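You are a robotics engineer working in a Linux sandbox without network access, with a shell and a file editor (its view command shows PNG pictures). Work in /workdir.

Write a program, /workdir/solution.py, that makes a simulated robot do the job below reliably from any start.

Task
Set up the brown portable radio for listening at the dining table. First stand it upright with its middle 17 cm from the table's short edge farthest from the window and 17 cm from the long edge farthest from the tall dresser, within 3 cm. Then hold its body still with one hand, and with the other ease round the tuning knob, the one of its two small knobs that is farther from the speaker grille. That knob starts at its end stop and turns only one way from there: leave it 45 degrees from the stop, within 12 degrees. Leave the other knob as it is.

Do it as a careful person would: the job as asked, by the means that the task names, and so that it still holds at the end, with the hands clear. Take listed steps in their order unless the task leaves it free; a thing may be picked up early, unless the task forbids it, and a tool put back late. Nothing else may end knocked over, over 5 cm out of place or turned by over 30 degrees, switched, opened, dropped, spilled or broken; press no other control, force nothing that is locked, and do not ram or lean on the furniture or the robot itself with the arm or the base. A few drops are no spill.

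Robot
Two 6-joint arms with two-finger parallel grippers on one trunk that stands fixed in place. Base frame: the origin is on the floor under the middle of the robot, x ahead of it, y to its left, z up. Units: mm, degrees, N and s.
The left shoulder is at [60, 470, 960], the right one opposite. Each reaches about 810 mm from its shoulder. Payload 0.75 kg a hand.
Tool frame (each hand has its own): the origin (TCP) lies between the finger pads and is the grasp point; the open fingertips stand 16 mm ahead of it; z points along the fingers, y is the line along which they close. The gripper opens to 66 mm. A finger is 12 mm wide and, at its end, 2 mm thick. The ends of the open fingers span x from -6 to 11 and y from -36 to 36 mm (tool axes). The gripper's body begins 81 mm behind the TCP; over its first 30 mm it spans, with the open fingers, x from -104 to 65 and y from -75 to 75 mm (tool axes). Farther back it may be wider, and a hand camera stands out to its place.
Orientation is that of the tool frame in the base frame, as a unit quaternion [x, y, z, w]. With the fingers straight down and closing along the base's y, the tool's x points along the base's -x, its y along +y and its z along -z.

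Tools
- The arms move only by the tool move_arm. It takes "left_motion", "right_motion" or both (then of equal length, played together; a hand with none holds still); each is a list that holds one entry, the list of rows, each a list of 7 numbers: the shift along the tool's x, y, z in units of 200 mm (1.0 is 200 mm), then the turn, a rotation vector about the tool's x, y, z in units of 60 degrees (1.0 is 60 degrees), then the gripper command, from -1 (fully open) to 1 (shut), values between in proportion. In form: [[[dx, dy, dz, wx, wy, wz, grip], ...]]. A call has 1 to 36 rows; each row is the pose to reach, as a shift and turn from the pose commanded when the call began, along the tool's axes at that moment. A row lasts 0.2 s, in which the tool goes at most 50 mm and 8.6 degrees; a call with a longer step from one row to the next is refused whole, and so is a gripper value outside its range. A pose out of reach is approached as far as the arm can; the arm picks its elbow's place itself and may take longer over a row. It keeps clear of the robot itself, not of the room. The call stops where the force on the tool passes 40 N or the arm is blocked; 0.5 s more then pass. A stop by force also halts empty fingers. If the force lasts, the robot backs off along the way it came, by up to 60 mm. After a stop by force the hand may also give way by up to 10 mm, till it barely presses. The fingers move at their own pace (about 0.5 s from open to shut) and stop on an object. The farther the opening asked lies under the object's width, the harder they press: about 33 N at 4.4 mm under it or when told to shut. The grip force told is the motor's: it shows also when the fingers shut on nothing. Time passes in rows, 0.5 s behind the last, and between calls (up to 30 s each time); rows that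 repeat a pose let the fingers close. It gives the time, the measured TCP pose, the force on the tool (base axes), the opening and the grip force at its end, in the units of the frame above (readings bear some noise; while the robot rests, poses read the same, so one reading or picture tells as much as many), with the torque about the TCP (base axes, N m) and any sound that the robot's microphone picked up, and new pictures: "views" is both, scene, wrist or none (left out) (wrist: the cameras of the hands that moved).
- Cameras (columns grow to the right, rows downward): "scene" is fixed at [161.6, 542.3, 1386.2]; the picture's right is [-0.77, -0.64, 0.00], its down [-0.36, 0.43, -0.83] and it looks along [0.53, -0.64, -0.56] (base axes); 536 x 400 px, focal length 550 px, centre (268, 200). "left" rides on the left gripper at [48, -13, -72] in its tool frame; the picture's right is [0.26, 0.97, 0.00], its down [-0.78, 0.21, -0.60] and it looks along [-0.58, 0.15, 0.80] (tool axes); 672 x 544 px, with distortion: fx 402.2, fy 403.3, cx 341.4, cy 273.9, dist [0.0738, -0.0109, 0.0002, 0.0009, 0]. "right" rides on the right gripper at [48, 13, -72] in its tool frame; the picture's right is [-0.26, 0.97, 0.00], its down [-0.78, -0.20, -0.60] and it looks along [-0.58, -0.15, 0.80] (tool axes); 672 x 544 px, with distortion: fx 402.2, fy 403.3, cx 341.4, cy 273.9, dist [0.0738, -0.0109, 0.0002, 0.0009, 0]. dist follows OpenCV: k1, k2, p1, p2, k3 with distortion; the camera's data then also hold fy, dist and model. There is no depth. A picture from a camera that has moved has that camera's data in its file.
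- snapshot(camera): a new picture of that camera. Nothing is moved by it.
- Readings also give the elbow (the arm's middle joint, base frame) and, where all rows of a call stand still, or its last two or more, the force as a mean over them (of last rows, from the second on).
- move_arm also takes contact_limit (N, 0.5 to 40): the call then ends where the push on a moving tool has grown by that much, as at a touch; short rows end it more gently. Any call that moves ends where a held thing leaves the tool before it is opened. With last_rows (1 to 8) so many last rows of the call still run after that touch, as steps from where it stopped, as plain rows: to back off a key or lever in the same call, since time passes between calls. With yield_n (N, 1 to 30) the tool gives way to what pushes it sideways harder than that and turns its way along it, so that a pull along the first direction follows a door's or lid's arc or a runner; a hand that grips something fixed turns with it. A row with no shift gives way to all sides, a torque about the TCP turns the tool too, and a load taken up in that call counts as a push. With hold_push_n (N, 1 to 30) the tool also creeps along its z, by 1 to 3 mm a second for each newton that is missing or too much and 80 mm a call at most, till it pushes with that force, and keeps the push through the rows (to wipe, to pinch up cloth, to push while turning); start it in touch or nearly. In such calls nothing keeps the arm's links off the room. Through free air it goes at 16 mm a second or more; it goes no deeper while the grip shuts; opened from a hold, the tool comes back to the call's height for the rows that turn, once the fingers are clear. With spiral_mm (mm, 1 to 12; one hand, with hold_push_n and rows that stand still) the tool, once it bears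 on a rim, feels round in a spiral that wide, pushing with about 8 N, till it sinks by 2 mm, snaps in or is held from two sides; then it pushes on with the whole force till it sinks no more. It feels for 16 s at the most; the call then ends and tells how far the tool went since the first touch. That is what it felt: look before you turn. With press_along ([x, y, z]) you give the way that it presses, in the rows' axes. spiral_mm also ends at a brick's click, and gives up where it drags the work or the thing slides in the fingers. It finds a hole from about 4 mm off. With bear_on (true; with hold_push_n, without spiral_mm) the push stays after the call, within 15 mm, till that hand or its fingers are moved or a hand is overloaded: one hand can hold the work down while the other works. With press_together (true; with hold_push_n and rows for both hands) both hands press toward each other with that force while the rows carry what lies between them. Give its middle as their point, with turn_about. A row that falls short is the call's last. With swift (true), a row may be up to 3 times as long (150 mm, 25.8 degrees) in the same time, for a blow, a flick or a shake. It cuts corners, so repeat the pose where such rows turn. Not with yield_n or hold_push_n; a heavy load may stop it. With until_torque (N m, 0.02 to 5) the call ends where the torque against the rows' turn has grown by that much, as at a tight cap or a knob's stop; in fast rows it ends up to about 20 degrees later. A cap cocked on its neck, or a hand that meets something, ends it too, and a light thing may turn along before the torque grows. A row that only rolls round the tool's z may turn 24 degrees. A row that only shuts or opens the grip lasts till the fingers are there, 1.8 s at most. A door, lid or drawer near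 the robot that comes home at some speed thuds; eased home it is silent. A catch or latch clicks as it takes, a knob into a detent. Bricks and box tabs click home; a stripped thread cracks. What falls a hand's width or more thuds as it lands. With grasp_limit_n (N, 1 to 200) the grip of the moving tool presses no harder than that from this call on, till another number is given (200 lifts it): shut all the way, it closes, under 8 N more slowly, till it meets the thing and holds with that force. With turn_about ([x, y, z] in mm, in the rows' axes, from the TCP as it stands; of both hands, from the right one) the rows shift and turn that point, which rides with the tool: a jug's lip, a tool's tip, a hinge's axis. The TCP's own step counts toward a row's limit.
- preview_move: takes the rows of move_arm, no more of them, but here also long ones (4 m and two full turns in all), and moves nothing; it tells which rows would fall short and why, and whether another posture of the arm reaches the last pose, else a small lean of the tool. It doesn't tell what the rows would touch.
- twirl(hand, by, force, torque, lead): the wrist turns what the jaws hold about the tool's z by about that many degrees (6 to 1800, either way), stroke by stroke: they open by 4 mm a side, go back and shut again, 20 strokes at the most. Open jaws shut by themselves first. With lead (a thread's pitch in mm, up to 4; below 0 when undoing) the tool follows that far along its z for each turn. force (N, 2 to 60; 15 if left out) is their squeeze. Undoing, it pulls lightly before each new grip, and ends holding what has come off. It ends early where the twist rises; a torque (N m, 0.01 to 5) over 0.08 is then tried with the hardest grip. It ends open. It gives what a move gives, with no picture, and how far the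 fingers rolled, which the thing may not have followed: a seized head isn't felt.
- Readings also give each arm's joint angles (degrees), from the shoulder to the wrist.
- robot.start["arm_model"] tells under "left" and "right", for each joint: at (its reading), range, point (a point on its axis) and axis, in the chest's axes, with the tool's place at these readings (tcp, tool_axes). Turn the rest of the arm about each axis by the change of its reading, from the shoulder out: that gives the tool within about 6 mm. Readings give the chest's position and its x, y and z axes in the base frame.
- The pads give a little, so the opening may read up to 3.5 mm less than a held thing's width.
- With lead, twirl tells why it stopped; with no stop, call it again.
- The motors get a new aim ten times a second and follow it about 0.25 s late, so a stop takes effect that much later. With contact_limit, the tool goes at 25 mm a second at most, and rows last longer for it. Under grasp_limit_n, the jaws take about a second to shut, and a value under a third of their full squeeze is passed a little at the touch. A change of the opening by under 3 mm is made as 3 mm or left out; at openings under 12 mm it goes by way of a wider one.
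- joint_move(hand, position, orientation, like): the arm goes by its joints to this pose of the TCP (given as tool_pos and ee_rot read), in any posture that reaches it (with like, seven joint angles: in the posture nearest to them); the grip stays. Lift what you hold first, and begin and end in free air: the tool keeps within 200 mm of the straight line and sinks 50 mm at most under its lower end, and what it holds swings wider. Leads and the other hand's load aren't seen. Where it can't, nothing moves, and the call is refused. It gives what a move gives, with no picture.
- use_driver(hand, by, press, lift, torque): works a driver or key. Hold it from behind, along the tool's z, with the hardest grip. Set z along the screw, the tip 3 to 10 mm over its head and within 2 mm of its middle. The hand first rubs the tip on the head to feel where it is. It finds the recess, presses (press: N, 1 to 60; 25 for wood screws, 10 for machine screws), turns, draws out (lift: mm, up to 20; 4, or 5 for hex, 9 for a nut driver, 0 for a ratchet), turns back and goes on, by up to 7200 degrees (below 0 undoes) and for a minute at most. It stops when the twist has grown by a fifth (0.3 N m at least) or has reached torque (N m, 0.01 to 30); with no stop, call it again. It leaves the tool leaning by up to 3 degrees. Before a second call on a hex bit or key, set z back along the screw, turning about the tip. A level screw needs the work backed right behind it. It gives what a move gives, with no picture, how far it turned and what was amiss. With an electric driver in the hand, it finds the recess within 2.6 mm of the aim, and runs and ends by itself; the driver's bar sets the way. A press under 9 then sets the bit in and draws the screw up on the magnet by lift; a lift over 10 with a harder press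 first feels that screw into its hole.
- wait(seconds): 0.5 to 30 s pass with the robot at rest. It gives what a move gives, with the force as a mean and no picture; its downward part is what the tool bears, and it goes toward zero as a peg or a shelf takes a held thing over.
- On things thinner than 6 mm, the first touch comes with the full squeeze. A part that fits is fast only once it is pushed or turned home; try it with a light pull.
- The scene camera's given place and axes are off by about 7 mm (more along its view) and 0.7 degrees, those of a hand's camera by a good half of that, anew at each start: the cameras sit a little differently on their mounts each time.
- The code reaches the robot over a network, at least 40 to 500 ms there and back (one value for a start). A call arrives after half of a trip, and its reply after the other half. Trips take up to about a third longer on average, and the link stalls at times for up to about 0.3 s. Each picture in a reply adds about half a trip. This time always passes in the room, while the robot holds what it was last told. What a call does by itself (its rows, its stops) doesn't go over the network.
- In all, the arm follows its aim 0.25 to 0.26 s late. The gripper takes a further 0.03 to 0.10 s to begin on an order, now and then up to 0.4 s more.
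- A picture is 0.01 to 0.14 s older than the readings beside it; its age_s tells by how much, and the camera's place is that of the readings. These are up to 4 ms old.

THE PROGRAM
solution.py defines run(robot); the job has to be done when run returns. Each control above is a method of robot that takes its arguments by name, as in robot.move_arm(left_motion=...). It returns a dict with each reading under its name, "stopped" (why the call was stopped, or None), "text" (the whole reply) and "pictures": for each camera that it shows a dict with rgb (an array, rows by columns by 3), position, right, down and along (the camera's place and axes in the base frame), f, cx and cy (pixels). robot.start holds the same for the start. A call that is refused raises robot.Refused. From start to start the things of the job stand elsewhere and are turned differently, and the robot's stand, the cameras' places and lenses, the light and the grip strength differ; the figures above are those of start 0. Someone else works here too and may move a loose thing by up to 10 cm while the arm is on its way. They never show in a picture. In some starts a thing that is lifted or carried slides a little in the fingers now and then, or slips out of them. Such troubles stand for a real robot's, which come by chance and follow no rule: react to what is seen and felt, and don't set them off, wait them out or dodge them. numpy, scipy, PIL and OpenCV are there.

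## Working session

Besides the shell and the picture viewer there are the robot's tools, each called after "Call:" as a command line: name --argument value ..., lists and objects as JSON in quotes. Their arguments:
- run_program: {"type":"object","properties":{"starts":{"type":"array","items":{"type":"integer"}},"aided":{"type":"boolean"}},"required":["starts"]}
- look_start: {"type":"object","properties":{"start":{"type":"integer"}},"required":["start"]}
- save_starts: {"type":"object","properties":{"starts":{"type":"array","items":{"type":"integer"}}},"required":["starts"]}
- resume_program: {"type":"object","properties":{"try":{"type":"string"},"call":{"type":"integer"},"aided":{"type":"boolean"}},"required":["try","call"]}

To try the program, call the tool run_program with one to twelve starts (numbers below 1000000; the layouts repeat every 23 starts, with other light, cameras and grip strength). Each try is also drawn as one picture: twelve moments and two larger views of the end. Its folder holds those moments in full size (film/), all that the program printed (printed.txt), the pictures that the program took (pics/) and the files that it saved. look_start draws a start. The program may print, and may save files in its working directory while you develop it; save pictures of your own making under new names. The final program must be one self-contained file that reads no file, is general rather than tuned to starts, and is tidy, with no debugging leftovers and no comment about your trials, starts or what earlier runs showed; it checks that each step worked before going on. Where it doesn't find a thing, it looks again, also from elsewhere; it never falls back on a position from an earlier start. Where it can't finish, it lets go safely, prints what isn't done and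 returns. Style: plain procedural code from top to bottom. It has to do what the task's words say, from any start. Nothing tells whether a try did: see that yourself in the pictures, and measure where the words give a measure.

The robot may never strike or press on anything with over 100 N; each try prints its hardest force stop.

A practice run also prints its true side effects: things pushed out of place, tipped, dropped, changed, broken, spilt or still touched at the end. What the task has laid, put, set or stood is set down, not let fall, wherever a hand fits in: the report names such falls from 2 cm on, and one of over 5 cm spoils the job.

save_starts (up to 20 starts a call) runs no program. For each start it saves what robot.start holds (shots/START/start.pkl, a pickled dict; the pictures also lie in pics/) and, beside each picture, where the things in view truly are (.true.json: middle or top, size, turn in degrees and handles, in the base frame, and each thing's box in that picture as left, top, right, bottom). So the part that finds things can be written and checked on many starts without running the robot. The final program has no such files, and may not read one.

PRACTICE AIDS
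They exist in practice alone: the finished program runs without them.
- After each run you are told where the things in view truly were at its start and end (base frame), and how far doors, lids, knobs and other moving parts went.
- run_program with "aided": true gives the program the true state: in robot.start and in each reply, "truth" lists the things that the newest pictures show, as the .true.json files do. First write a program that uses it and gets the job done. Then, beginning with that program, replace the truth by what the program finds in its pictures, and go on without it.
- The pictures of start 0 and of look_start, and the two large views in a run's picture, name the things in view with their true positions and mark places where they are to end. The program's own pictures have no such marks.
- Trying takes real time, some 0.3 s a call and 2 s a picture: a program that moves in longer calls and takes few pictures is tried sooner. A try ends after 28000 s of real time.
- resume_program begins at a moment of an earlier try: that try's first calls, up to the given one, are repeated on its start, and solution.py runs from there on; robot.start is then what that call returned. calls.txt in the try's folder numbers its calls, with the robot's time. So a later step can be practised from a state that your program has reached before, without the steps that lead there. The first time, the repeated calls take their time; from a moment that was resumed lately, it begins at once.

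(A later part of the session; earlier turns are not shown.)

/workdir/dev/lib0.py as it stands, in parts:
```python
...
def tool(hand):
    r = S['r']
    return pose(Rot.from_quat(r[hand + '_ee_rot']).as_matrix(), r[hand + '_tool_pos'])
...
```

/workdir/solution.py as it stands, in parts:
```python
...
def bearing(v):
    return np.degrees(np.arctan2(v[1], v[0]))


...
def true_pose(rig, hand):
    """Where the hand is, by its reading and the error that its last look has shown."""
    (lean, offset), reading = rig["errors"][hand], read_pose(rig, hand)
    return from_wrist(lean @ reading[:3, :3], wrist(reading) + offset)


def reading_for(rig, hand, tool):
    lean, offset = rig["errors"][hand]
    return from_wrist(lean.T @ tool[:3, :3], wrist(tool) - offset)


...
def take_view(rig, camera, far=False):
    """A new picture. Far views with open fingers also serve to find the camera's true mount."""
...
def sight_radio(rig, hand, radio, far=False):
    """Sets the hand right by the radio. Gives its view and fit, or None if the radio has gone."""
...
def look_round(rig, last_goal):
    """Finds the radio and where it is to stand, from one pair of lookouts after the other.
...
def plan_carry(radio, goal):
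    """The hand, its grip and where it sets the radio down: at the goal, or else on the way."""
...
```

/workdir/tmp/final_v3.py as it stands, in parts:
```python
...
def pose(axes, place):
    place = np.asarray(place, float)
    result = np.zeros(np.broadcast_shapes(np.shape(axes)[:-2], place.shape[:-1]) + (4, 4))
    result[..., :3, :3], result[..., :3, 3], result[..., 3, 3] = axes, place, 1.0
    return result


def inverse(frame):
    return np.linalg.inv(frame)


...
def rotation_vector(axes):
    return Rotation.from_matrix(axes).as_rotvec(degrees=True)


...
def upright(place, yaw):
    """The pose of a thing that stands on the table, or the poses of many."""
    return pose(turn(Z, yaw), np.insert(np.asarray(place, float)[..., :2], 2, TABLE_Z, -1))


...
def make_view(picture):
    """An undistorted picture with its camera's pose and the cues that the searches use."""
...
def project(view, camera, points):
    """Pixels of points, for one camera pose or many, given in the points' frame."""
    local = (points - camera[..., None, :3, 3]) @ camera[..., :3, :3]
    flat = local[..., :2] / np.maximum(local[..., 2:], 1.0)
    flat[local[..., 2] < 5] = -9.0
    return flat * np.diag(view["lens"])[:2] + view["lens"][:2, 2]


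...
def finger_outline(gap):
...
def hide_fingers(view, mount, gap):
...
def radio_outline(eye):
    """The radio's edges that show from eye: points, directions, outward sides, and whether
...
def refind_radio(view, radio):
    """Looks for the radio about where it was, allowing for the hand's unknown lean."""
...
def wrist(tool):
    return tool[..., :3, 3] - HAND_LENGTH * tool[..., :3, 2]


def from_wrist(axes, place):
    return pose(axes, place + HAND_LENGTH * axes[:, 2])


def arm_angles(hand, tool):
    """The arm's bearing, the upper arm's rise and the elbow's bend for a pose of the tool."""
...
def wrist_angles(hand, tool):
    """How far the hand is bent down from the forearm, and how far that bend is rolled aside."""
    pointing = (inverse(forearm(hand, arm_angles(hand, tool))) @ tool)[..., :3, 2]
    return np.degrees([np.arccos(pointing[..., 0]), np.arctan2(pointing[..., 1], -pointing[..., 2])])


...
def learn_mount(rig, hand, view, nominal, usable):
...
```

View /workdir/runs/033_start407/film.png

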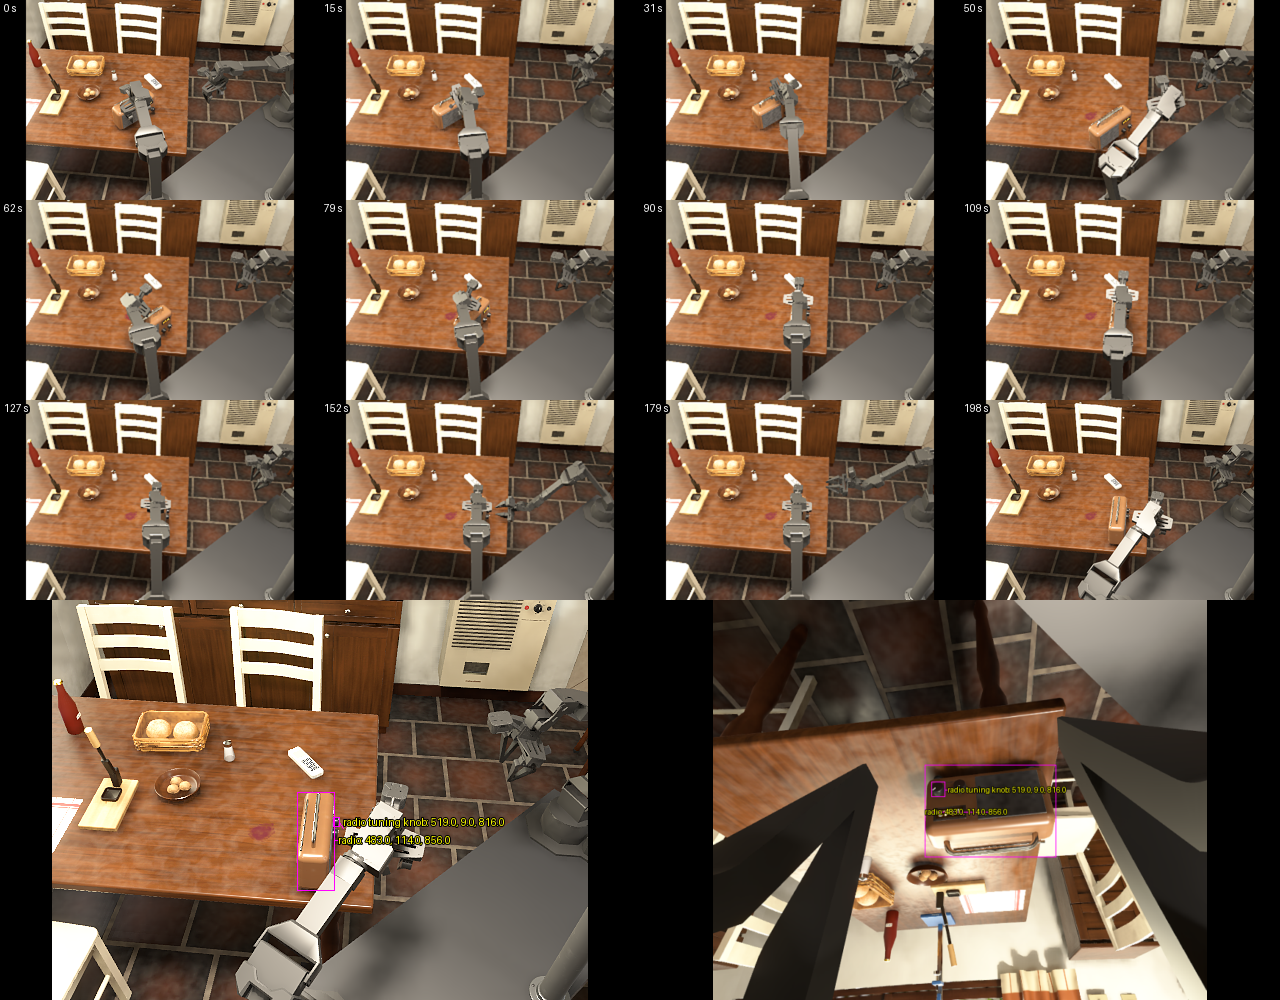

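View /workdir/runs/033_start402/film.png

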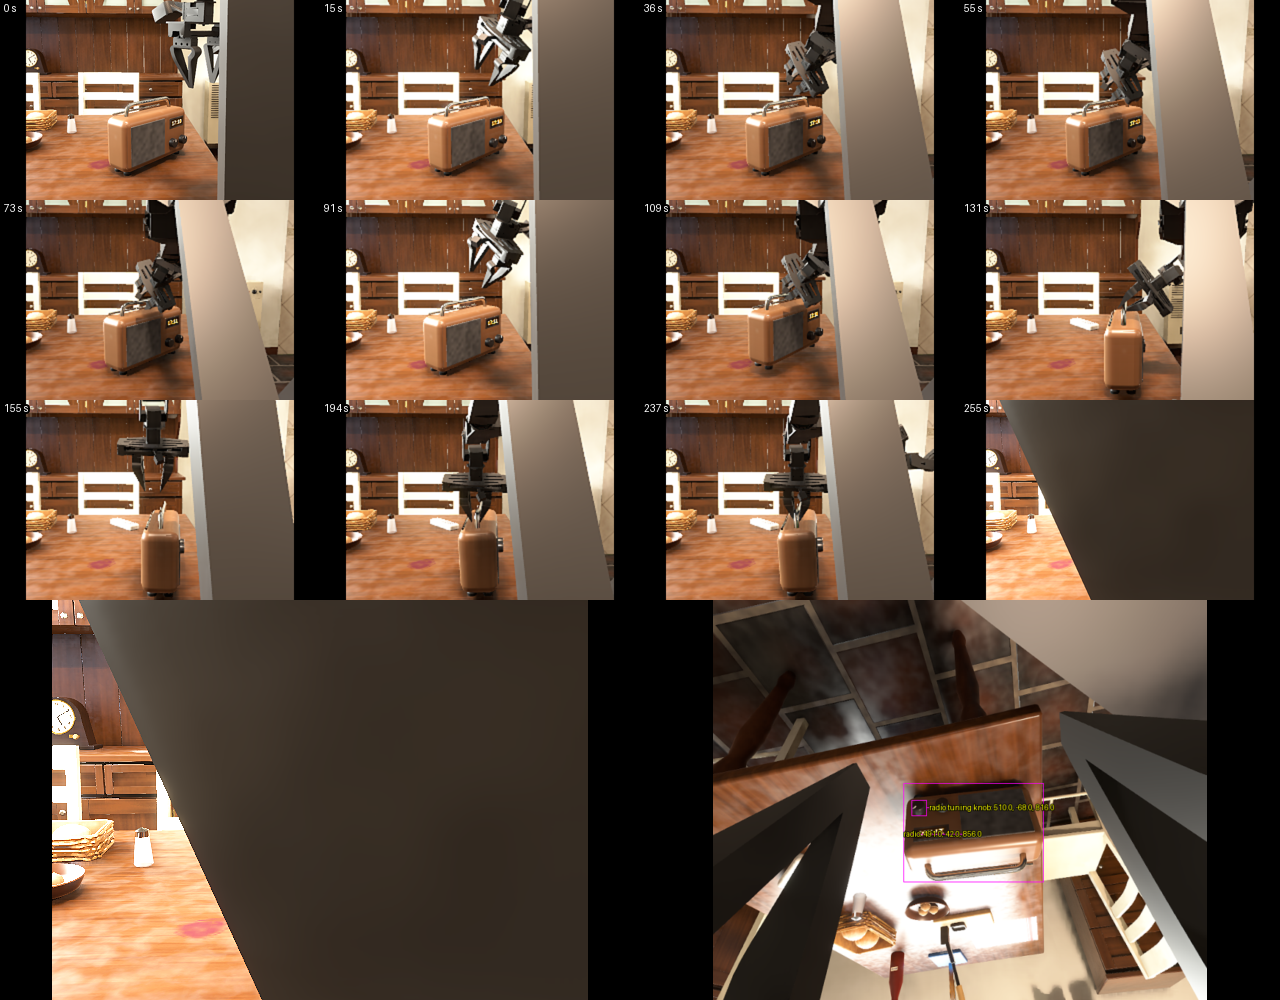

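```bash
cd /workdir && cat > tmp/stub.py <<'EOF'
def run(robot):
    print(robot.start["stopped"])
    print(" | ".join(l for l in robot.start["text"].split("\n") if not l.startswith("chest")))
    for c in ("left", "right", "scene"):
        robot.snapshot(camera=c)
EOF
cp tmp/stub.py solution.py
```

```text
(no output)
```

Call:
resume_program --try "033_start407" --call 14

```text
start 407: the program ran to its end; ended at 27 s after 3 calls; force stops 0; side effects: radio is still touched; picture: runs/034_start407/film.png
truly, at the start (base frame, mm): radio middle [636.0, 170.0, 856.0], turned -90.0 degrees; dining table top [1096.0, 318.0, 760.0], turned -135.0 degrees; radio tuning knob middle [585.0, 72.0, 816.0], turned to 0.0 degrees (shut 0.0, open 270.0)
truly, at the end (base frame, mm): radio middle [637.0, 170.0, 856.0], turned -90.0 degrees; dining table top [1096.0, 318.0, 760.0], turned -135.0 degrees; radio tuning knob middle [585.0, 72.0, 816.0], turned to 0.0 degrees (shut 0.0, open 270.0); radio volume knob middle [585.0, 118.0, 816.0], turned to 0.0 degrees (shut 0.0, open 270.0); cordless phone middle [827.0, -120.0, 773.0], turned -95.0 degrees; walnut middle [974.0, 267.0, 783.0], turned -135.0 degrees; nut dish middle [990.0, 283.0, 778.0], turned -135.0 degrees; walnut middle [985.0, 304.0, 783.0], turned -135.0 degrees; salt shaker middle [1025.0, 64.0, 798.0], turned -135.0 degrees; walnut middle [1011.0, 278.0, 783.0], turned -135.0 degrees
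truly, parts that move: radio tuning knob turns from 0 (shut) to 270 (open) degrees: 0 at the start, 0 to 0 on the way, 0 at the end; radio volume knob turns from 0 (shut) to 270 (open) degrees: 0 at the start, 0 to 0 on the way, 0 at the end
None
t: 25.7 | left_tool_pos: [665.8, 156.2, 937.6] | left_ee_rot: [0.641, 0.66, 0.276, 0.279] | left_ft_force: [-20.6, 13.1, 6.2] | left_wrist_torque: [-0.04, -0.19, -0.17] | left_finger_gap: 33.3 | left_finger_force: 0.1 | left_joint angles: [34.3, 47.6, 0.0, 50.4, -34.4, 46.8, -38.1] | left_elbow: [276.0, 321.9, 1118.1] | right_tool_pos: [156.2, -224.3, 1153.0] | right_ee_rot: [-0.437, 0.888, 0.066, 0.128] | right_ft_force: [3.9, 8.1, 9.3] | right_wrist_torque: [-0.31, 0.13, -0.03] | right_finger_gap: 66.0 | right_finger_force: 0.0 | right_joint angles: [72.7, -25.8, 0.0, 98.6, -5.4, 91.6, 19.3] | right_elbow: [36.9, -543.0, 1255.9] | left joints allow a turn about the tool's z of: [130.0, -210.0]
```

Call:
resume_program --try "033_start402" --call 95

```text
start 402: the program ran to its end; ended at 161 s after 3 calls; force stops 1, the hardest at 40 N; side effects: radio is still touched; picture: runs/035_start402/film.png
truly, at the start (base frame, mm): radio middle [581.0, -3.0, 856.0], turned -90.0 degrees; dining table top [1096.0, 247.0, 760.0], turned -135.0 degrees; radio tuning knob middle [529.0, -102.0, 816.0], turned to 0.0 degrees (shut 0.0, open 270.0); radio volume knob middle [529.0, -55.0, 816.0], turned to 0.0 degrees (shut 0.0, open 270.0)
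truly, at the end (base frame, mm): radio middle [490.0, 41.0, 856.0], turned -52.0 degrees; radio tuning knob middle [510.0, -68.0, 816.0], turned to 0.0 degrees (shut 0.0, open 270.0); radio volume knob middle [481.0, -31.0, 816.0], turned to 0.0 degrees (shut 0.0, open 270.0)
truly, parts that move: radio tuning knob turns from 0 (shut) to 270 (open) degrees: 0 at the start, 0 to 0 on the way, 0 at the end; radio volume knob turns from 0 (shut) to 270 (open) degrees: 0 at the start, 0 to 0 on the way, 0 at the end
None
t: 159.5 | left_tool_pos: [469.0, 111.0, 963.2] | left_ee_rot: [0.407, 0.902, -0.06, 0.132] | left_ft_force: [-16.0, 14.6, 17.3] | left_wrist_torque: [0.07, 0.59, -0.21] | left_finger_gap: 33.8 | left_finger_force: 0.5 | left_joint angles: [40.4, 27.4, 0.0, 71.1, 2.6, 65.0, -9.0] | left_elbow: [205.2, 346.1, 1198.9] | right_tool_pos: [160.4, -220.3, 1151.8] | right_ee_rot: [-0.443, 0.885, 0.063, 0.128] | right_ft_force: [1.4, 1.6, -4.1] | right_wrist_torque: [0.22, -0.01, 0.07] | right_finger_gap: 66.0 | right_finger_force: 0.0 | right_joint angles: [72.0, -24.9, 0.0, 98.2, -5.3, 91.2, 17.9] | right_elbow: [38.0, -539.0, 1257.1] | left joints allow a turn about the tool's z of: [160.0, -180.0] | stops so far: 1, the hardest at 40 N
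```

Call:
resume_program --try "033_start408" --call 66

```text
start 408: the program ran to its end; ended at 101 s after 3 calls; force stops 0; side effects: radio is still touched; picture: runs/036_start408/film.png
truly, at the start (base frame, mm): radio middle [523.0, 28.0, 856.0], turned -90.0 degrees; radio tuning knob middle [471.0, -71.0, 816.0], turned to 0.0 degrees (shut 0.0, open 270.0); radio volume knob middle [471.0, -24.0, 816.0], turned to 0.0 degrees (shut 0.0, open 270.0)
truly, at the end (base frame, mm): radio middle [527.0, 142.0, 856.0], turned -46.0 degrees; radio tuning knob middle [559.0, 35.0, 816.0], turned to 0.0 degrees (shut 0.0, open 270.0); radio volume knob middle [526.0, 69.0, 816.0], turned to 0.0 degrees (shut 0.0, open 270.0); cordless phone middle [897.0, -163.0, 773.0], turned -95.0 degrees
truly, parts that move: radio tuning knob turns from 0 (shut) to 270 (open) degrees: 0 at the start, 0 to 0 on the way, 0 at the end; radio volume knob turns from 0 (shut) to 270 (open) degrees: 0 at the start, 0 to 0 on the way, 0 at the end
None
t: 100.5 | left_tool_pos: [503.3, 165.0, 933.0] | left_ee_rot: [0.4, 0.901, -0.064, 0.157] | left_ft_force: [-12.3, 8.1, 15.6] | left_wrist_torque: [0.28, -0.14, 0.05] | left_finger_gap: 7.0 | left_finger_force: 31.0 | left_joint angles: [32.9, 25.9, 0.0, 80.0, 5.3, 55.2, -17.4] | left_elbow: [215.1, 369.9, 1204.1] | right_tool_pos: [531.7, 14.0, 820.6] | right_ee_rot: [-0.409, 0.732, 0.06, 0.541] | right_ft_force: [-13.1, -13.3, 8.2] | right_wrist_torque: [0.08, -0.31, -0.1] | right_finger_gap: 39.0 | right_finger_force: 0.1 | right_joint angles: [49.5, 51.6, 0.0, 79.8, 38.5, -20.9, -53.7] | right_elbow: [236.9, -263.1, 1100.2] | right joints allow a turn about the tool's z of: [230.0, -120.0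]
```

Call:
resume_program --try "033_start408" --call 68

```text
start 408: the program ran to its end; ended at 104 s after 3 calls; force stops 0; side effects: radio is still touched; radio volume is still touched; picture: runs/037_start408/film.png
truly, at the start (base frame, mm): radio middle [523.0, 28.0, 856.0], turned -90.0 degrees; radio tuning knob middle [471.0, -71.0, 816.0], turned to 0.0 degrees (shut 0.0, open 270.0); radio volume knob middle [471.0, -24.0, 816.0], turned to 0.0 degrees (shut 0.0, open 270.0)
truly, at the end (base frame, mm): radio middle [527.0, 142.0, 856.0], turned -46.0 degrees; radio tuning knob middle [559.0, 36.0, 816.0], turned to 0.0 degrees (shut 0.0, open 270.0); radio volume knob middle [527.0, 69.0, 816.0], turned to 2.3 degrees (shut 0.0, open 270.0); cordless phone middle [897.0, -163.0, 773.0], turned -95.0 degrees
truly, parts that move: radio tuning knob turns from 0 (shut) to 270 (open) degrees: 0 at the start, 0 to 0 on the way, 0 at the end; radio volume knob turns from 0 (shut) to 270 (open) degrees: 0 at the start, 0 to 2.3 on the way, 2.3 at the end
None
t: 103.1 | left_tool_pos: [503.7, 165.4, 932.8] | left_ee_rot: [0.399, 0.901, -0.064, 0.157] | left_ft_force: [-10.4, 7.5, 14.6] | left_wrist_torque: [0.3, 0.1, 0.03] | left_finger_gap: 7.0 | left_finger_force: 31.0 | left_joint angles: [32.8, 25.9, 0.0, 80.0, 5.4, 55.2, -17.4] | left_elbow: [215.1, 369.9, 1204.1] | right_tool_pos: [545.0, 38.8, 819.0] | right_ee_rot: [-0.408, 0.736, 0.056, 0.536] | right_ft_force: [-21.4, -22.4, 14.3] | right_wrist_torque: [0.07, -0.22, 0.16] | right_finger_gap: 38.4 | right_finger_force: 0.1 | right_joint angles: [50.3, 56.2, 0.0, 69.4, 54.9, -17.2, -70.2] | right_elbow: [239.9, -253.1, 1077.2] | right joints allow a turn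 about the tool's z of: [240.0, -100.0]
```

```bash
cd /workdir && cp tmp/final_v3.py solution.py; ls runs/03[4-7]*/pics
```

```text
runs/034_start407/pics:
020_left.json
020_left.png
021_right.json
021_right.png
022_scene.json
022_scene.png

runs/035_start402/pics:
119_left.json
119_left.png
120_right.json
120_right.png
121_scene.json
121_scene.png

runs/036_start408/pics:
083_left.json
083_left.png
084_right.json
084_right.png
085_scene.json
085_scene.png

runs/037_start408/pics:
086_left.json
086_left.png
087_right.json
087_right.png
088_scene.json
088_scene.png
```

```bash
cd /workdir && python3 -c "
from PIL import Image, ImageDraw
names=['runs/034_start407/pics/020_left.png','runs/035_start402/pics/119_left.png','runs/035_start402/pics/121_scene.png','runs/034_start407/pics/021_right.png','runs/036_start408/pics/084_right.png','runs/037_start408/pics/087_right.png']
W=3
im=Image.new('RGB',(W*672,2*544))
for i,n in enumerate(names):
    p=Image.open(n).convert('RGB')
    ImageDraw.Draw(p).text((5,5),n,fill=(255,255,0))
    im.paste(p,((i%W)*672,(i//W)*544))
im.save('tmp/k4.png')
"; cmp solution.py tmp/final_v3.py && echo v3-in-place
```

```text
v3-in-place
```

View /workdir/tmp/k4.png

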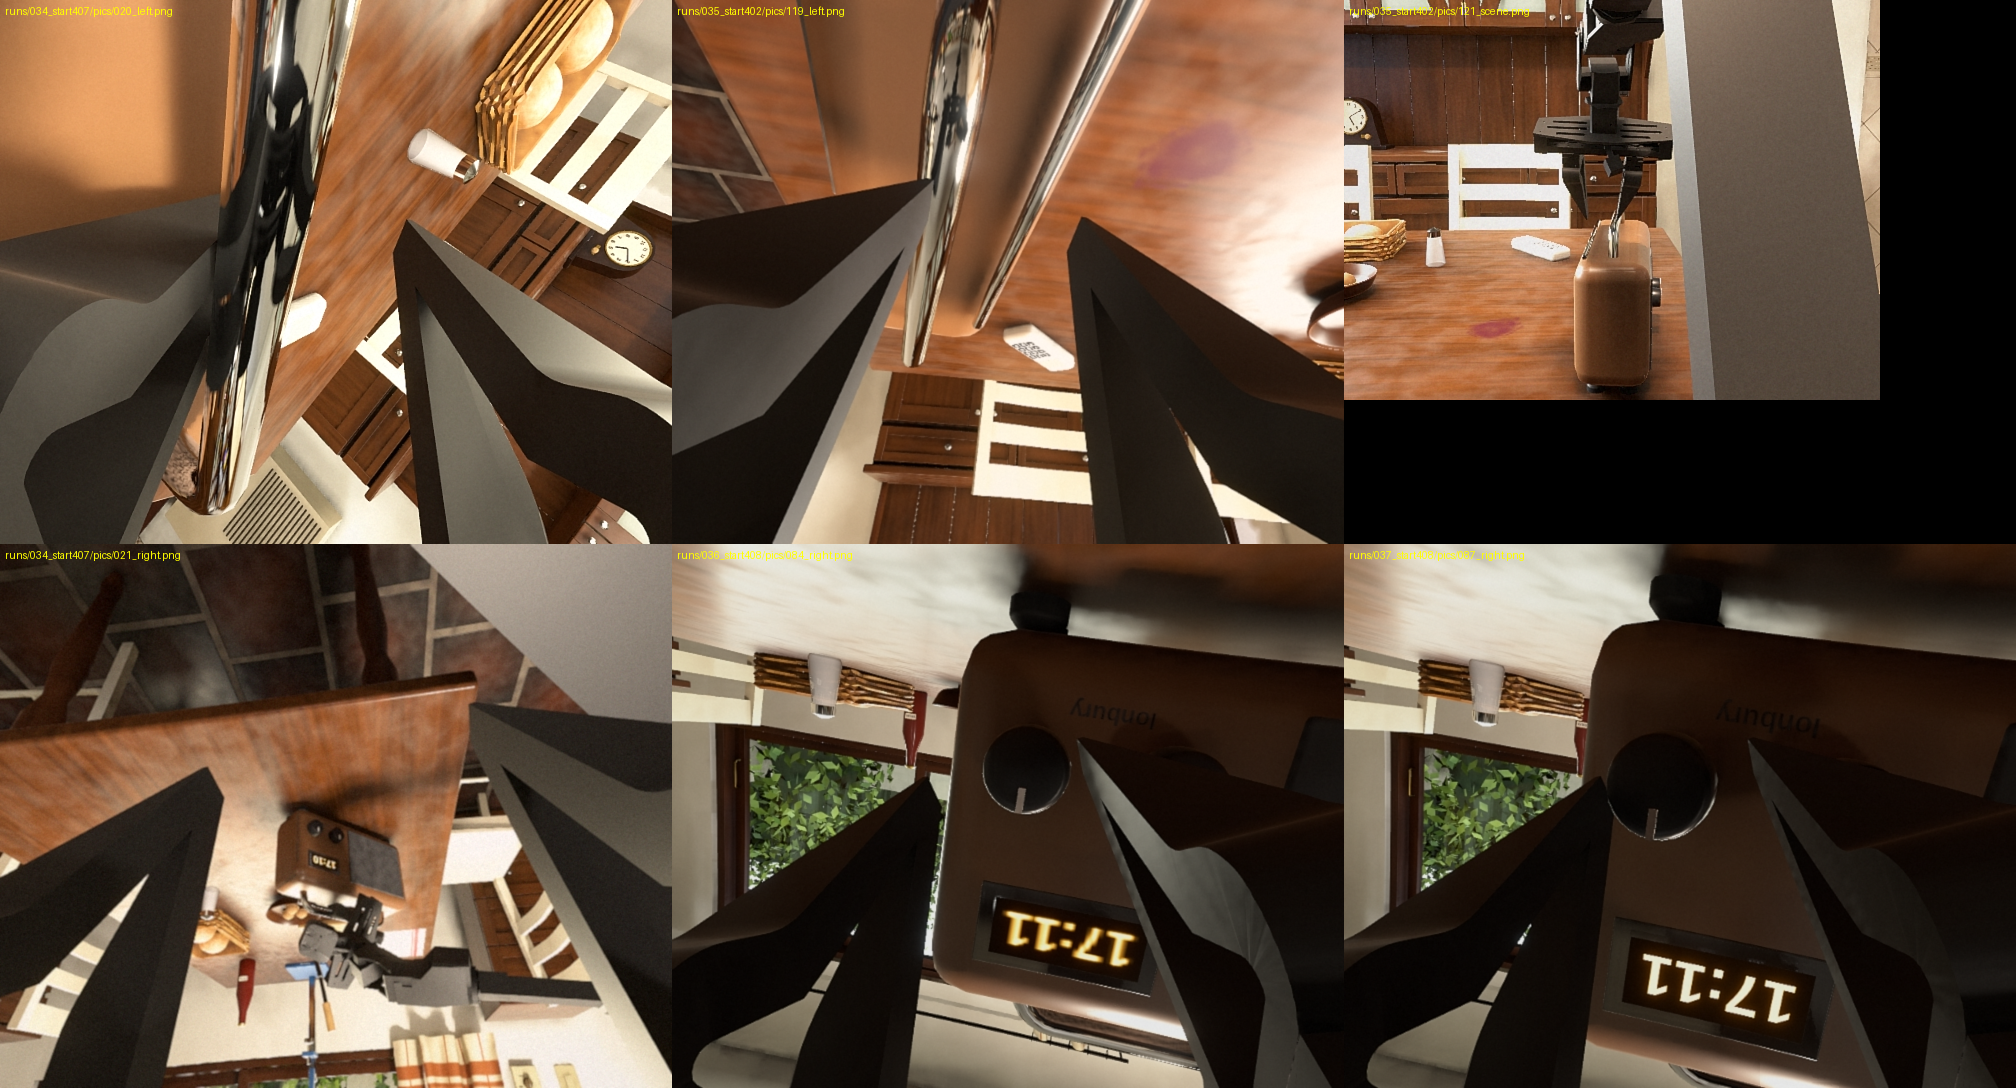

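```bash
cd /workdir && ls runs/033_start402/pics | grep "left.png" | tr '\n' ' '; echo; ls runs/033_start407/pics | grep "left.png" | tr '\n' ' '; echo; cat runs/035_start402/pics/119_left.json | head -c 900; echo; grep -n "dev_look" dev/p?_*.py; ls tmp | tr '\n' ' '
```

```text
000_left.png 001_left.png 007_left.png 011_left.png 032_left.png 036_left.png 061_left.png 065_left.png 108_left.png 111_left.png 125_left.png 128_left.png 173_left.png 
000_left.png 001_left.png 007_left.png 011_left.png 030_left.png 035_left.png 039_left.png 083_left.png 087_left.png 134_left.png 
{"position": [415.2, 153.9, 1019.2], "right": [0.5629, 0.8235, -0.071], "down": [0.5312, -0.2947, 0.7944], "along": [0.6332, -0.4848, -0.6032], "f": 402.2, "cx": 341.4, "cy": 273.9, "fy": 403.3, "dist": [0.0738, -0.0109, 0.0002, 0.0009, 0], "model": "radial", "age_s": 0.037}
dev/p4_place.py:150:    dev_look(rig, "scene")  #DEV
dev/p5_knob.py:30:    dev_look(rig, "scene")  #DEV
dev/p5_knob.py:109:        dev_look(rig, "right")  #DEV
dev/p5_knob.py:116:            dev_look(rig, "right", "scene")  #DEV
M.pkl R.pkl a.png b.png cal.py ev.py final_v1.py final_v2.py final_v3.py first.py fitf.py fitm.py fits.py geo.py hang.py hops.py jump.py k245.png k313.png k313b.png k4.png kin.py loc.py look.png look245.py lookp.py looks.pkl moved.py n.sh neutral.py pinch.py plan15.py pool.py porch.py refit.py relerr.py sheet.py sheet0.png sheet1.png sheet2.png sheet3.png stub.py summ.py surv surv.py surv2.py surv3.py surv4.py surv5.py surveys.pkl t1.py t10.py t11.py t12.py t13.py t14.py t15.py t2.py t3.py t4.py t5.py t6.py t7.py t8.py t9.py x2.py xlib.py zoom.py 
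```

```bash
cd /workdir && cat > tmp/h402.py <<'EOF'
import sys, json, numpy as np, cv2
from PIL import Image
sys.path.insert(0,'tmp')
import final_v3 as S
np.set_printoptions(precision=1, suppress=True, linewidth=200)
def load(p):
    d=json.load(open(p+'.json')); d['rgb']=np.array(Image.open(p+'.png').convert('RGB')); return d
def case(run, far, sights, near, pos, rot, gap, radio):
    pn=load(near); vn=S.make_view(pn)
    reading=S.pose(S.Rotation.from_quat(rot).as_matrix(),pos)
    nominal=S.inverse(reading)@vn['camera']
    rig={'mounts':{}}
    for n in far:
        v=S.make_view(load(f'{run}/pics/{n}_left'))
        m=S.learn_mount(rig,'left',v,nominal,True)
        print(n,'mount shift',m[:3,3]-nominal[:3,3],S.rotation_vector(m[:3,:3]@nominal[:3,:3].T),'%.2f'%rig['mounts']['left']['quality'])
    ims=[]
    def draw(p,v,cams,g):
        im=cv2.undistort(p['rgb'],v['lens'],np.array(p['dist'])).copy()
        for cam,col in zip(cams,((0,255,0),(0,255,255),(255,0,255))):
            for q in S.project(v,cam,S.radio_outline(cam[:3,3])[0]): cv2.circle(im,tuple(int(x) for x in q.clip(-999,9999)),2,col,-1)
        for q in S.project(v,m,S.finger_outline(g)[0]): cv2.circle(im,tuple(int(x) for x in q),1,(255,0,0),-1)
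        ims.append(im)
    cams=[]
    for n in sights:
        p=load(f'{run}/pics/{n}_left'); v=S.make_view(p); rd=v['camera']@S.inverse(nominal)
        v['camera']=rd@m; S.hide_fingers(v,m,66)
        f=S.refind_radio(v,radio); tool=radio@f['camera']@S.inverse(m)
        lean,off=tool[:3,:3]@rd[:3,:3].T,S.wrist(tool)-S.wrist(rd)
        bel=S.from_wrist(lean@reading[:3,:3],S.wrist(reading)+off)
        print(n,f['edges'],'%.2f'%f['share'],'lean',S.rotation_vector(lean),'off',off,'angles',S.arm_angles('left',rd),S.wrist_angles('left',rd),'->',S.arm_angles('left',reading),S.wrist_angles('left',reading),'believed tcp in radio',(S.inverse(radio)@bel)[:3,3])
        draw(p,v,[f['camera']],66); cams.append(S.inverse(radio)@bel@m)
    draw(pn,vn,cams,gap)
    return np.hstack(ims)
a=case('runs/033_start402',['001','007','011','032','036'],['111','128'],'runs/035_start402/pics/119_left',[469.0,111.0,963.2],[0.407,0.902,-0.06,0.132],33.8,S.upright([490,41],38))
b=case('runs/033_start407',['001','007','011'],['011','039'],'runs/034_start407/pics/020_left',[665.8,156.2,937.6],[0.641,0.66,0.276,0.279],33.3,S.upright([636,170],0))
Image.fromarray(np.vstack([a,b])).save('tmp/h402.png')
EOF
python3 tmp/h402.py
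```

```text
001 mount shift [-1.1  2.1  5.1] [ 0.   0.  -0.2] 1.00
007 mount shift [-1.1  2.1  5.1] [ 0.   0.  -0.2] 1.00
011 mount shift [-1.1  2.1  5.1] [ 0.   0.  -0.2] 1.00
032 mount shift [-1.1  2.1  5.1] [ 0.   0.  -0.2] 1.00
036 mount shift [-1.1  2.1  5.1] [ 0.   0.  -0.2] 1.00
111 95 0.79 lean [-3.6 -3.7 -4.3] off [-24.   -3.5  -4.1] angles [-65.6  59.6  58.4] [84.8 17.1] -> [-40.4  51.5  60. ] [65.  -2.6] believed tcp in radio [  2.8  63.1 204.9]
128 104 0.88 lean [-2.6 -4.  -3.9] off [-24.2 -10.   -2.1] angles [-60.4  60.5  58.3] [86.6 15.4] -> [-40.4  51.5  60. ] [65.  -2.6] believed tcp in radio [  2.   60.  206.3]
001 mount shift [-3.  -0.9 10.5] [0.1 0.1 0.1] 0.68
007 mount shift [1.7 1.  0.8] [-0.   0.  -0.1] 0.96
011 mount shift [1.7 1.  0.8] [-0.   0.  -0.1] 0.96
011 88 0.81 lean [-0.3 -2.6 -2.4] off [-11.    5.3  -4.9] angles [-31.2  71.9  78.8] [56.5 11.4] -> [-34.3  31.2  39.3] [46.8 34.4] believed tcp in radio [ 24.8 -15.5 179.4]
039 24 0.25 lean [-3.9 -0.1  4.1] off [-29.7 -78.6   3.3] angles [-41.   91.1  95.5] [69.7  5.5] -> [-34.3  31.2  39.3] [46.8 34.4] believed tcp in radio [  0.2 -91.3 181.1]
```

View /workdir/tmp/h402.png

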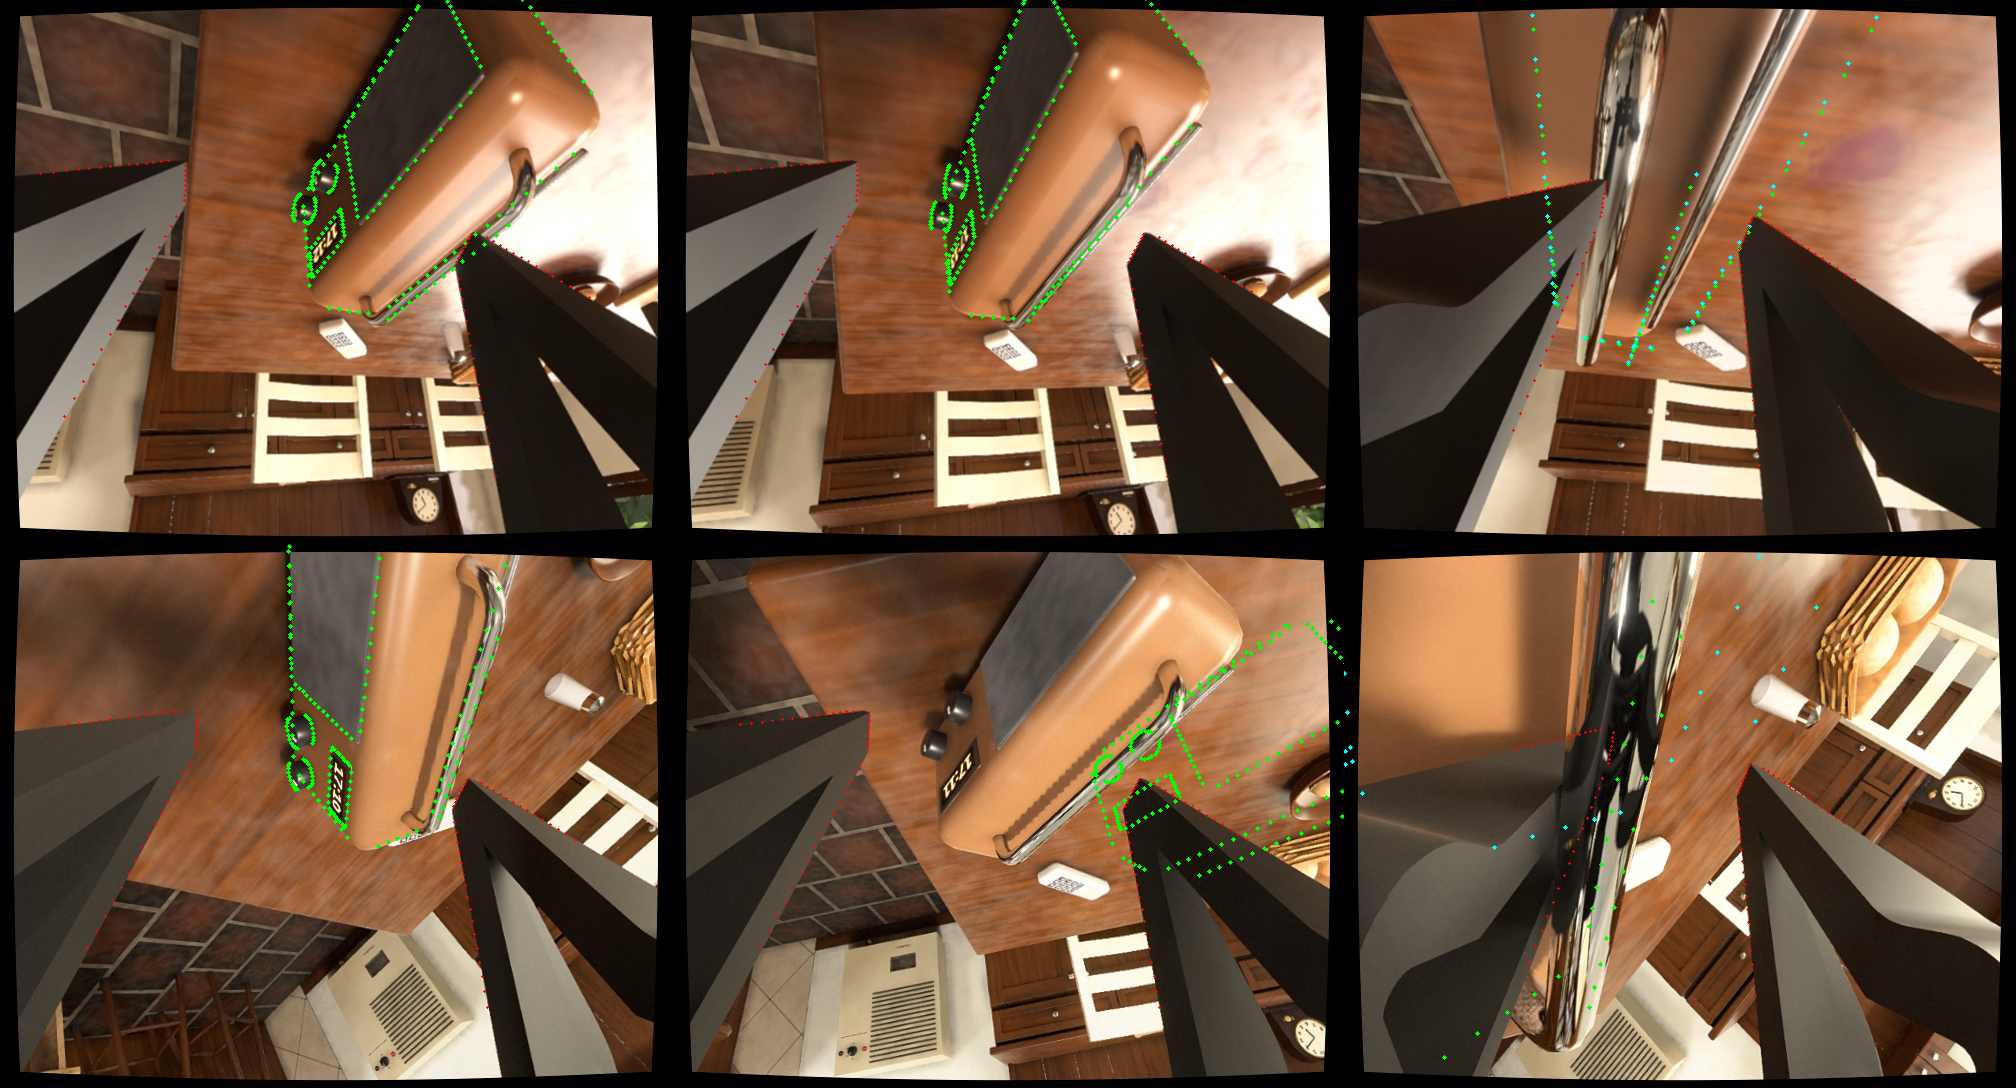

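```bash
cd /workdir && cat > tmp/h407.py <<'EOF'
import sys, json, numpy as np, cv2
from PIL import Image
sys.path.insert(0,'tmp')
import final_v3 as S
np.set_printoptions(precision=1, suppress=True, linewidth=200)
run='runs/033_start407/pics/'
def load(p):
    d=json.load(open(p+'.json')); d['rgb']=np.array(Image.open(p+'.png').convert('RGB')); return d
P=lambda pos,rot:S.pose(S.Rotation.from_quat(rot).as_matrix(),pos)
end={'left':P([665.8,156.2,937.6],[0.641,0.66,0.276,0.279]),'right':P([156.2,-224.3,1153.0],[-0.437,0.888,0.066,0.128])}
nom={h:S.inverse(end[h])@S.make_view(load('runs/034_start407/pics/'+n))['camera'] for h,n in (('left','020_left'),('right','021_right'))}
class R:
    queue=[]
    def snapshot(self,camera):
        p=load(run+self.queue.pop(0)+'_'+camera)
        if camera in S.HANDS: put(camera,S.make_view(p)['camera']@S.inverse(nom[camera]))
        return {'pictures':{camera:p}}
def put(h,t): rig['now'].update({h+'_tool_pos':t[:3,3],h+'_ee_rot':S.Rotation.from_matrix(t[:3,:3]).as_quat(),h+'_finger_gap':66})
rig={'robot':R(),'now':{},'mounts':{},'errors':dict.fromkeys(S.HANDS,S.NO_ERROR)}
R.queue=['001','002','006','007','008','011']
S.glide=lambda *a,**k:False
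for h in S.HANDS: S.take_view(rig,h,True)
radio,goal=S.look_round(rig,None)
print('radio',radio[:3,3],S.bearing(radio[:3,0]),goal,list(rig['watchers']),S.rotation_vector(rig['errors']['left'][0]),rig['errors']['left'][1])
hand,grip,e=S.plan_carry(radio,goal); print(hand,'grip',grip[:3,3],grip[:3,2],S.arm_angles(hand,radio@grip),'end',e[:3,3],S.bearing(e[:3,0]))
v,f=S.sight_radio(rig,'left',radio,True); print(f['edges'],f['share'],S.rotation_vector(rig['errors']['left'][0]),rig['errors']['left'][1])
w=S.reading_for(rig,'left',radio@grip); print('wanted reading',w[:3,3],S.arm_angles('left',w))
put('left',end['left']); print('believed',(S.inverse(radio)@S.true_pose(rig,'left'))[:3,3])
EOF
python3 tmp/h407.py; cp tmp/stub.py solution.py; sed -i 's/("left", "right", "scene")/("scene",)/' solution.py
```

```text
radio [640.5 170.  760. ] -0.24937745314220386 [487.1 109. ] ['scene', 'right'] [0. 0. 0.] [0. 0. 0.]
left grip [  0.8  -3.  182.4] [ 0.8  0.  -0.6] [-35.2  39.5  55.8] end [487.1 109.  760. ] 27.500000000000004
90 0.8108108108108109 [ 0.  -5.2 -2.3] [-35.4  16.    4.6]
wanted reading [664.2 156.7 924.4] [-34.5  29.7  38.5]
believed [  1.8  -3.6 195.9]
```

Call:
resume_program --try "033_start407" --call 16

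```text
start 407: the program ran to its end; ended at 30 s after 1 calls; force stops 0; side effects: radio is still touched; picture: runs/038_start407/film.png
truly, at the start (base frame, mm): radio middle [636.0, 170.0, 856.0], turned -90.0 degrees; dining table top [1096.0, 318.0, 760.0], turned -135.0 degrees; radio tuning knob middle [585.0, 72.0, 816.0], turned to 0.0 degrees (shut 0.0, open 270.0)
truly, at the end (base frame, mm): radio middle [638.0, 170.0, 856.0], turned -90.0 degrees; dining table top [1096.0, 318.0, 760.0], turned -135.0 degrees; radio tuning knob middle [586.0, 72.0, 817.0], turned to 0.0 degrees (shut 0.0, open 270.0); radio volume knob middle [586.0, 118.0, 817.0], turned to 0.0 degrees (shut 0.0, open 270.0); cordless phone middle [827.0, -120.0, 773.0], turned -95.0 degrees; walnut middle [974.0, 267.0, 783.0], turned -135.0 degrees; nut dish middle [990.0, 283.0, 778.0], turned -135.0 degrees; walnut middle [985.0, 304.0, 783.0], turned -135.0 degrees; salt shaker middle [1025.0, 64.0, 798.0], turned -135.0 degrees; walnut middle [1011.0, 278.0, 783.0], turned -135.0 degrees
truly, parts that move: radio tuning knob turns from 0 (shut) to 270 (open) degrees: 0 at the start, 0 to 0 on the way, 0 at the end; radio volume knob turns from 0 (shut) to 270 (open) degrees: 0 at the start, 0 to 0 on the way, 0 at the end
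None
t: 29.4 | left_tool_pos: [667.9, 156.4, 936.9] | left_ee_rot: [0.638, 0.662, 0.278, 0.278] | left_ft_force: [15.8, -11.9, 19.1] | left_wrist_torque: [-0.24, -0.16, -0.14] | left_finger_gap: 31.6 | left_finger_force: 0.1 | left_joint angles: [34.3, 48.4, 0.0, 49.3, -34.7, 47.5, -37.7] | left_elbow: [278.0, 320.9, 1115.1] | right_tool_pos: [156.2, -224.3, 1153.0] | right_ee_rot: [-0.437, 0.888, 0.066, 0.128] | right_ft_force: [3.9, 8.1, 9.3] | right_wrist_torque: [-0.31, 0.13, -0.03] | right_finger_gap: 66.0 | right_finger_force: 0.0 | right_joint angles: [72.7, -25.8, 0.0, 98.6, -5.4, 91.6, 19.3] | right_elbow: [36.9, -543.0, 1255.9] | left joints allow a turn about the tool's z of: [130.0, -210.0]
```

Call:
resume_program --try "033_start407" --call 21

```text
start 407: the program ran to its end; ended at 38 s after 1 calls; force stops 2, the hardest at 40 N; side effects: radio is still touched; picture: runs/039_start407/film.png
truly, at the start (base frame, mm): radio middle [636.0, 170.0, 856.0], turned -90.0 degrees; dining table top [1096.0, 318.0, 760.0], turned -135.0 degrees; radio tuning knob middle [585.0, 72.0, 816.0], turned to 0.0 degrees (shut 0.0, open 270.0)
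truly, at the end (base frame, mm): radio middle [606.0, 176.0, 858.0], turned -90.0 degrees; dining table top [1096.0, 318.0, 760.0], turned -135.0 degrees; radio tuning knob middle [551.0, 77.0, 821.0], turned to 0.0 degrees (shut 0.0, open 270.0); radio volume knob middle [552.0, 124.0, 821.0], turned to 0.0 degrees (shut 0.0, open 270.0); cordless phone middle [827.0, -120.0, 773.0], turned -95.0 degrees; walnut middle [974.0, 267.0, 783.0], turned -135.0 degrees; walnut middle [985.0, 304.0, 783.0], turned -135.0 degrees; nut dish middle [990.0, 283.0, 778.0], turned -135.0 degrees; walnut middle [1011.0, 278.0, 783.0], turned -135.0 degrees; salt shaker middle [1025.0, 64.0, 798.0], turned -135.0 degrees
truly, parts that move: radio tuning knob turns from 0 (shut) to 270 (open) degrees: 0 at the start, 0 to 0 on the way, 0 at the end; radio volume knob turns from 0 (shut) to 270 (open) degrees: 0 at the start, 0 to 0 on the way, 0 at the end
stopped in row 6 (left hand): the force on the tool passed its limit at 40 N (the readings are from after the stop); the commanded pose is now the measured one
t: 37.7 | left_tool_pos: [639.5, 161.7, 938.7] | left_ee_rot: [0.643, 0.669, 0.27, 0.256] | left_ft_force: [-21.1, 13.3, -1.8] | left_wrist_torque: [0.24, 0.07, 0.22] | left_finger_gap: 34.6 | left_finger_force: 1.8 | left_joint angles: [35.5, 42.9, 0.0, 57.8, -35.0, 48.2, -35.8] | left_elbow: [262.0, 325.9, 1139.1] | right_tool_pos: [156.1, -224.9, 1152.8] | right_ee_rot: [-0.437, 0.888, 0.064, 0.127] | right_ft_force: [1.3, -3.6, -4.8] | right_wrist_torque: [0.34, -0.04, 0.09] | right_finger_gap: 66.0 | right_finger_force: 0.0 | right_joint angles: [72.7, -25.8, 0.0, 98.7, -5.5, 91.7, 19.3] | right_elbow: [36.9, -544.0, 1255.9] | left joints allow a turn about the tool's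 z of: [140.0, -210.0] | stops so far: 2, the hardest at 40 N | stopped in row 6 (left hand): the force on the tool passed its limit at 40 N (the readings are from after the stop); the commanded pose is now the measured one
```

```bash
cd /workdir && cp tmp/final_v3.py solution.py
```

```text
(no output)
```

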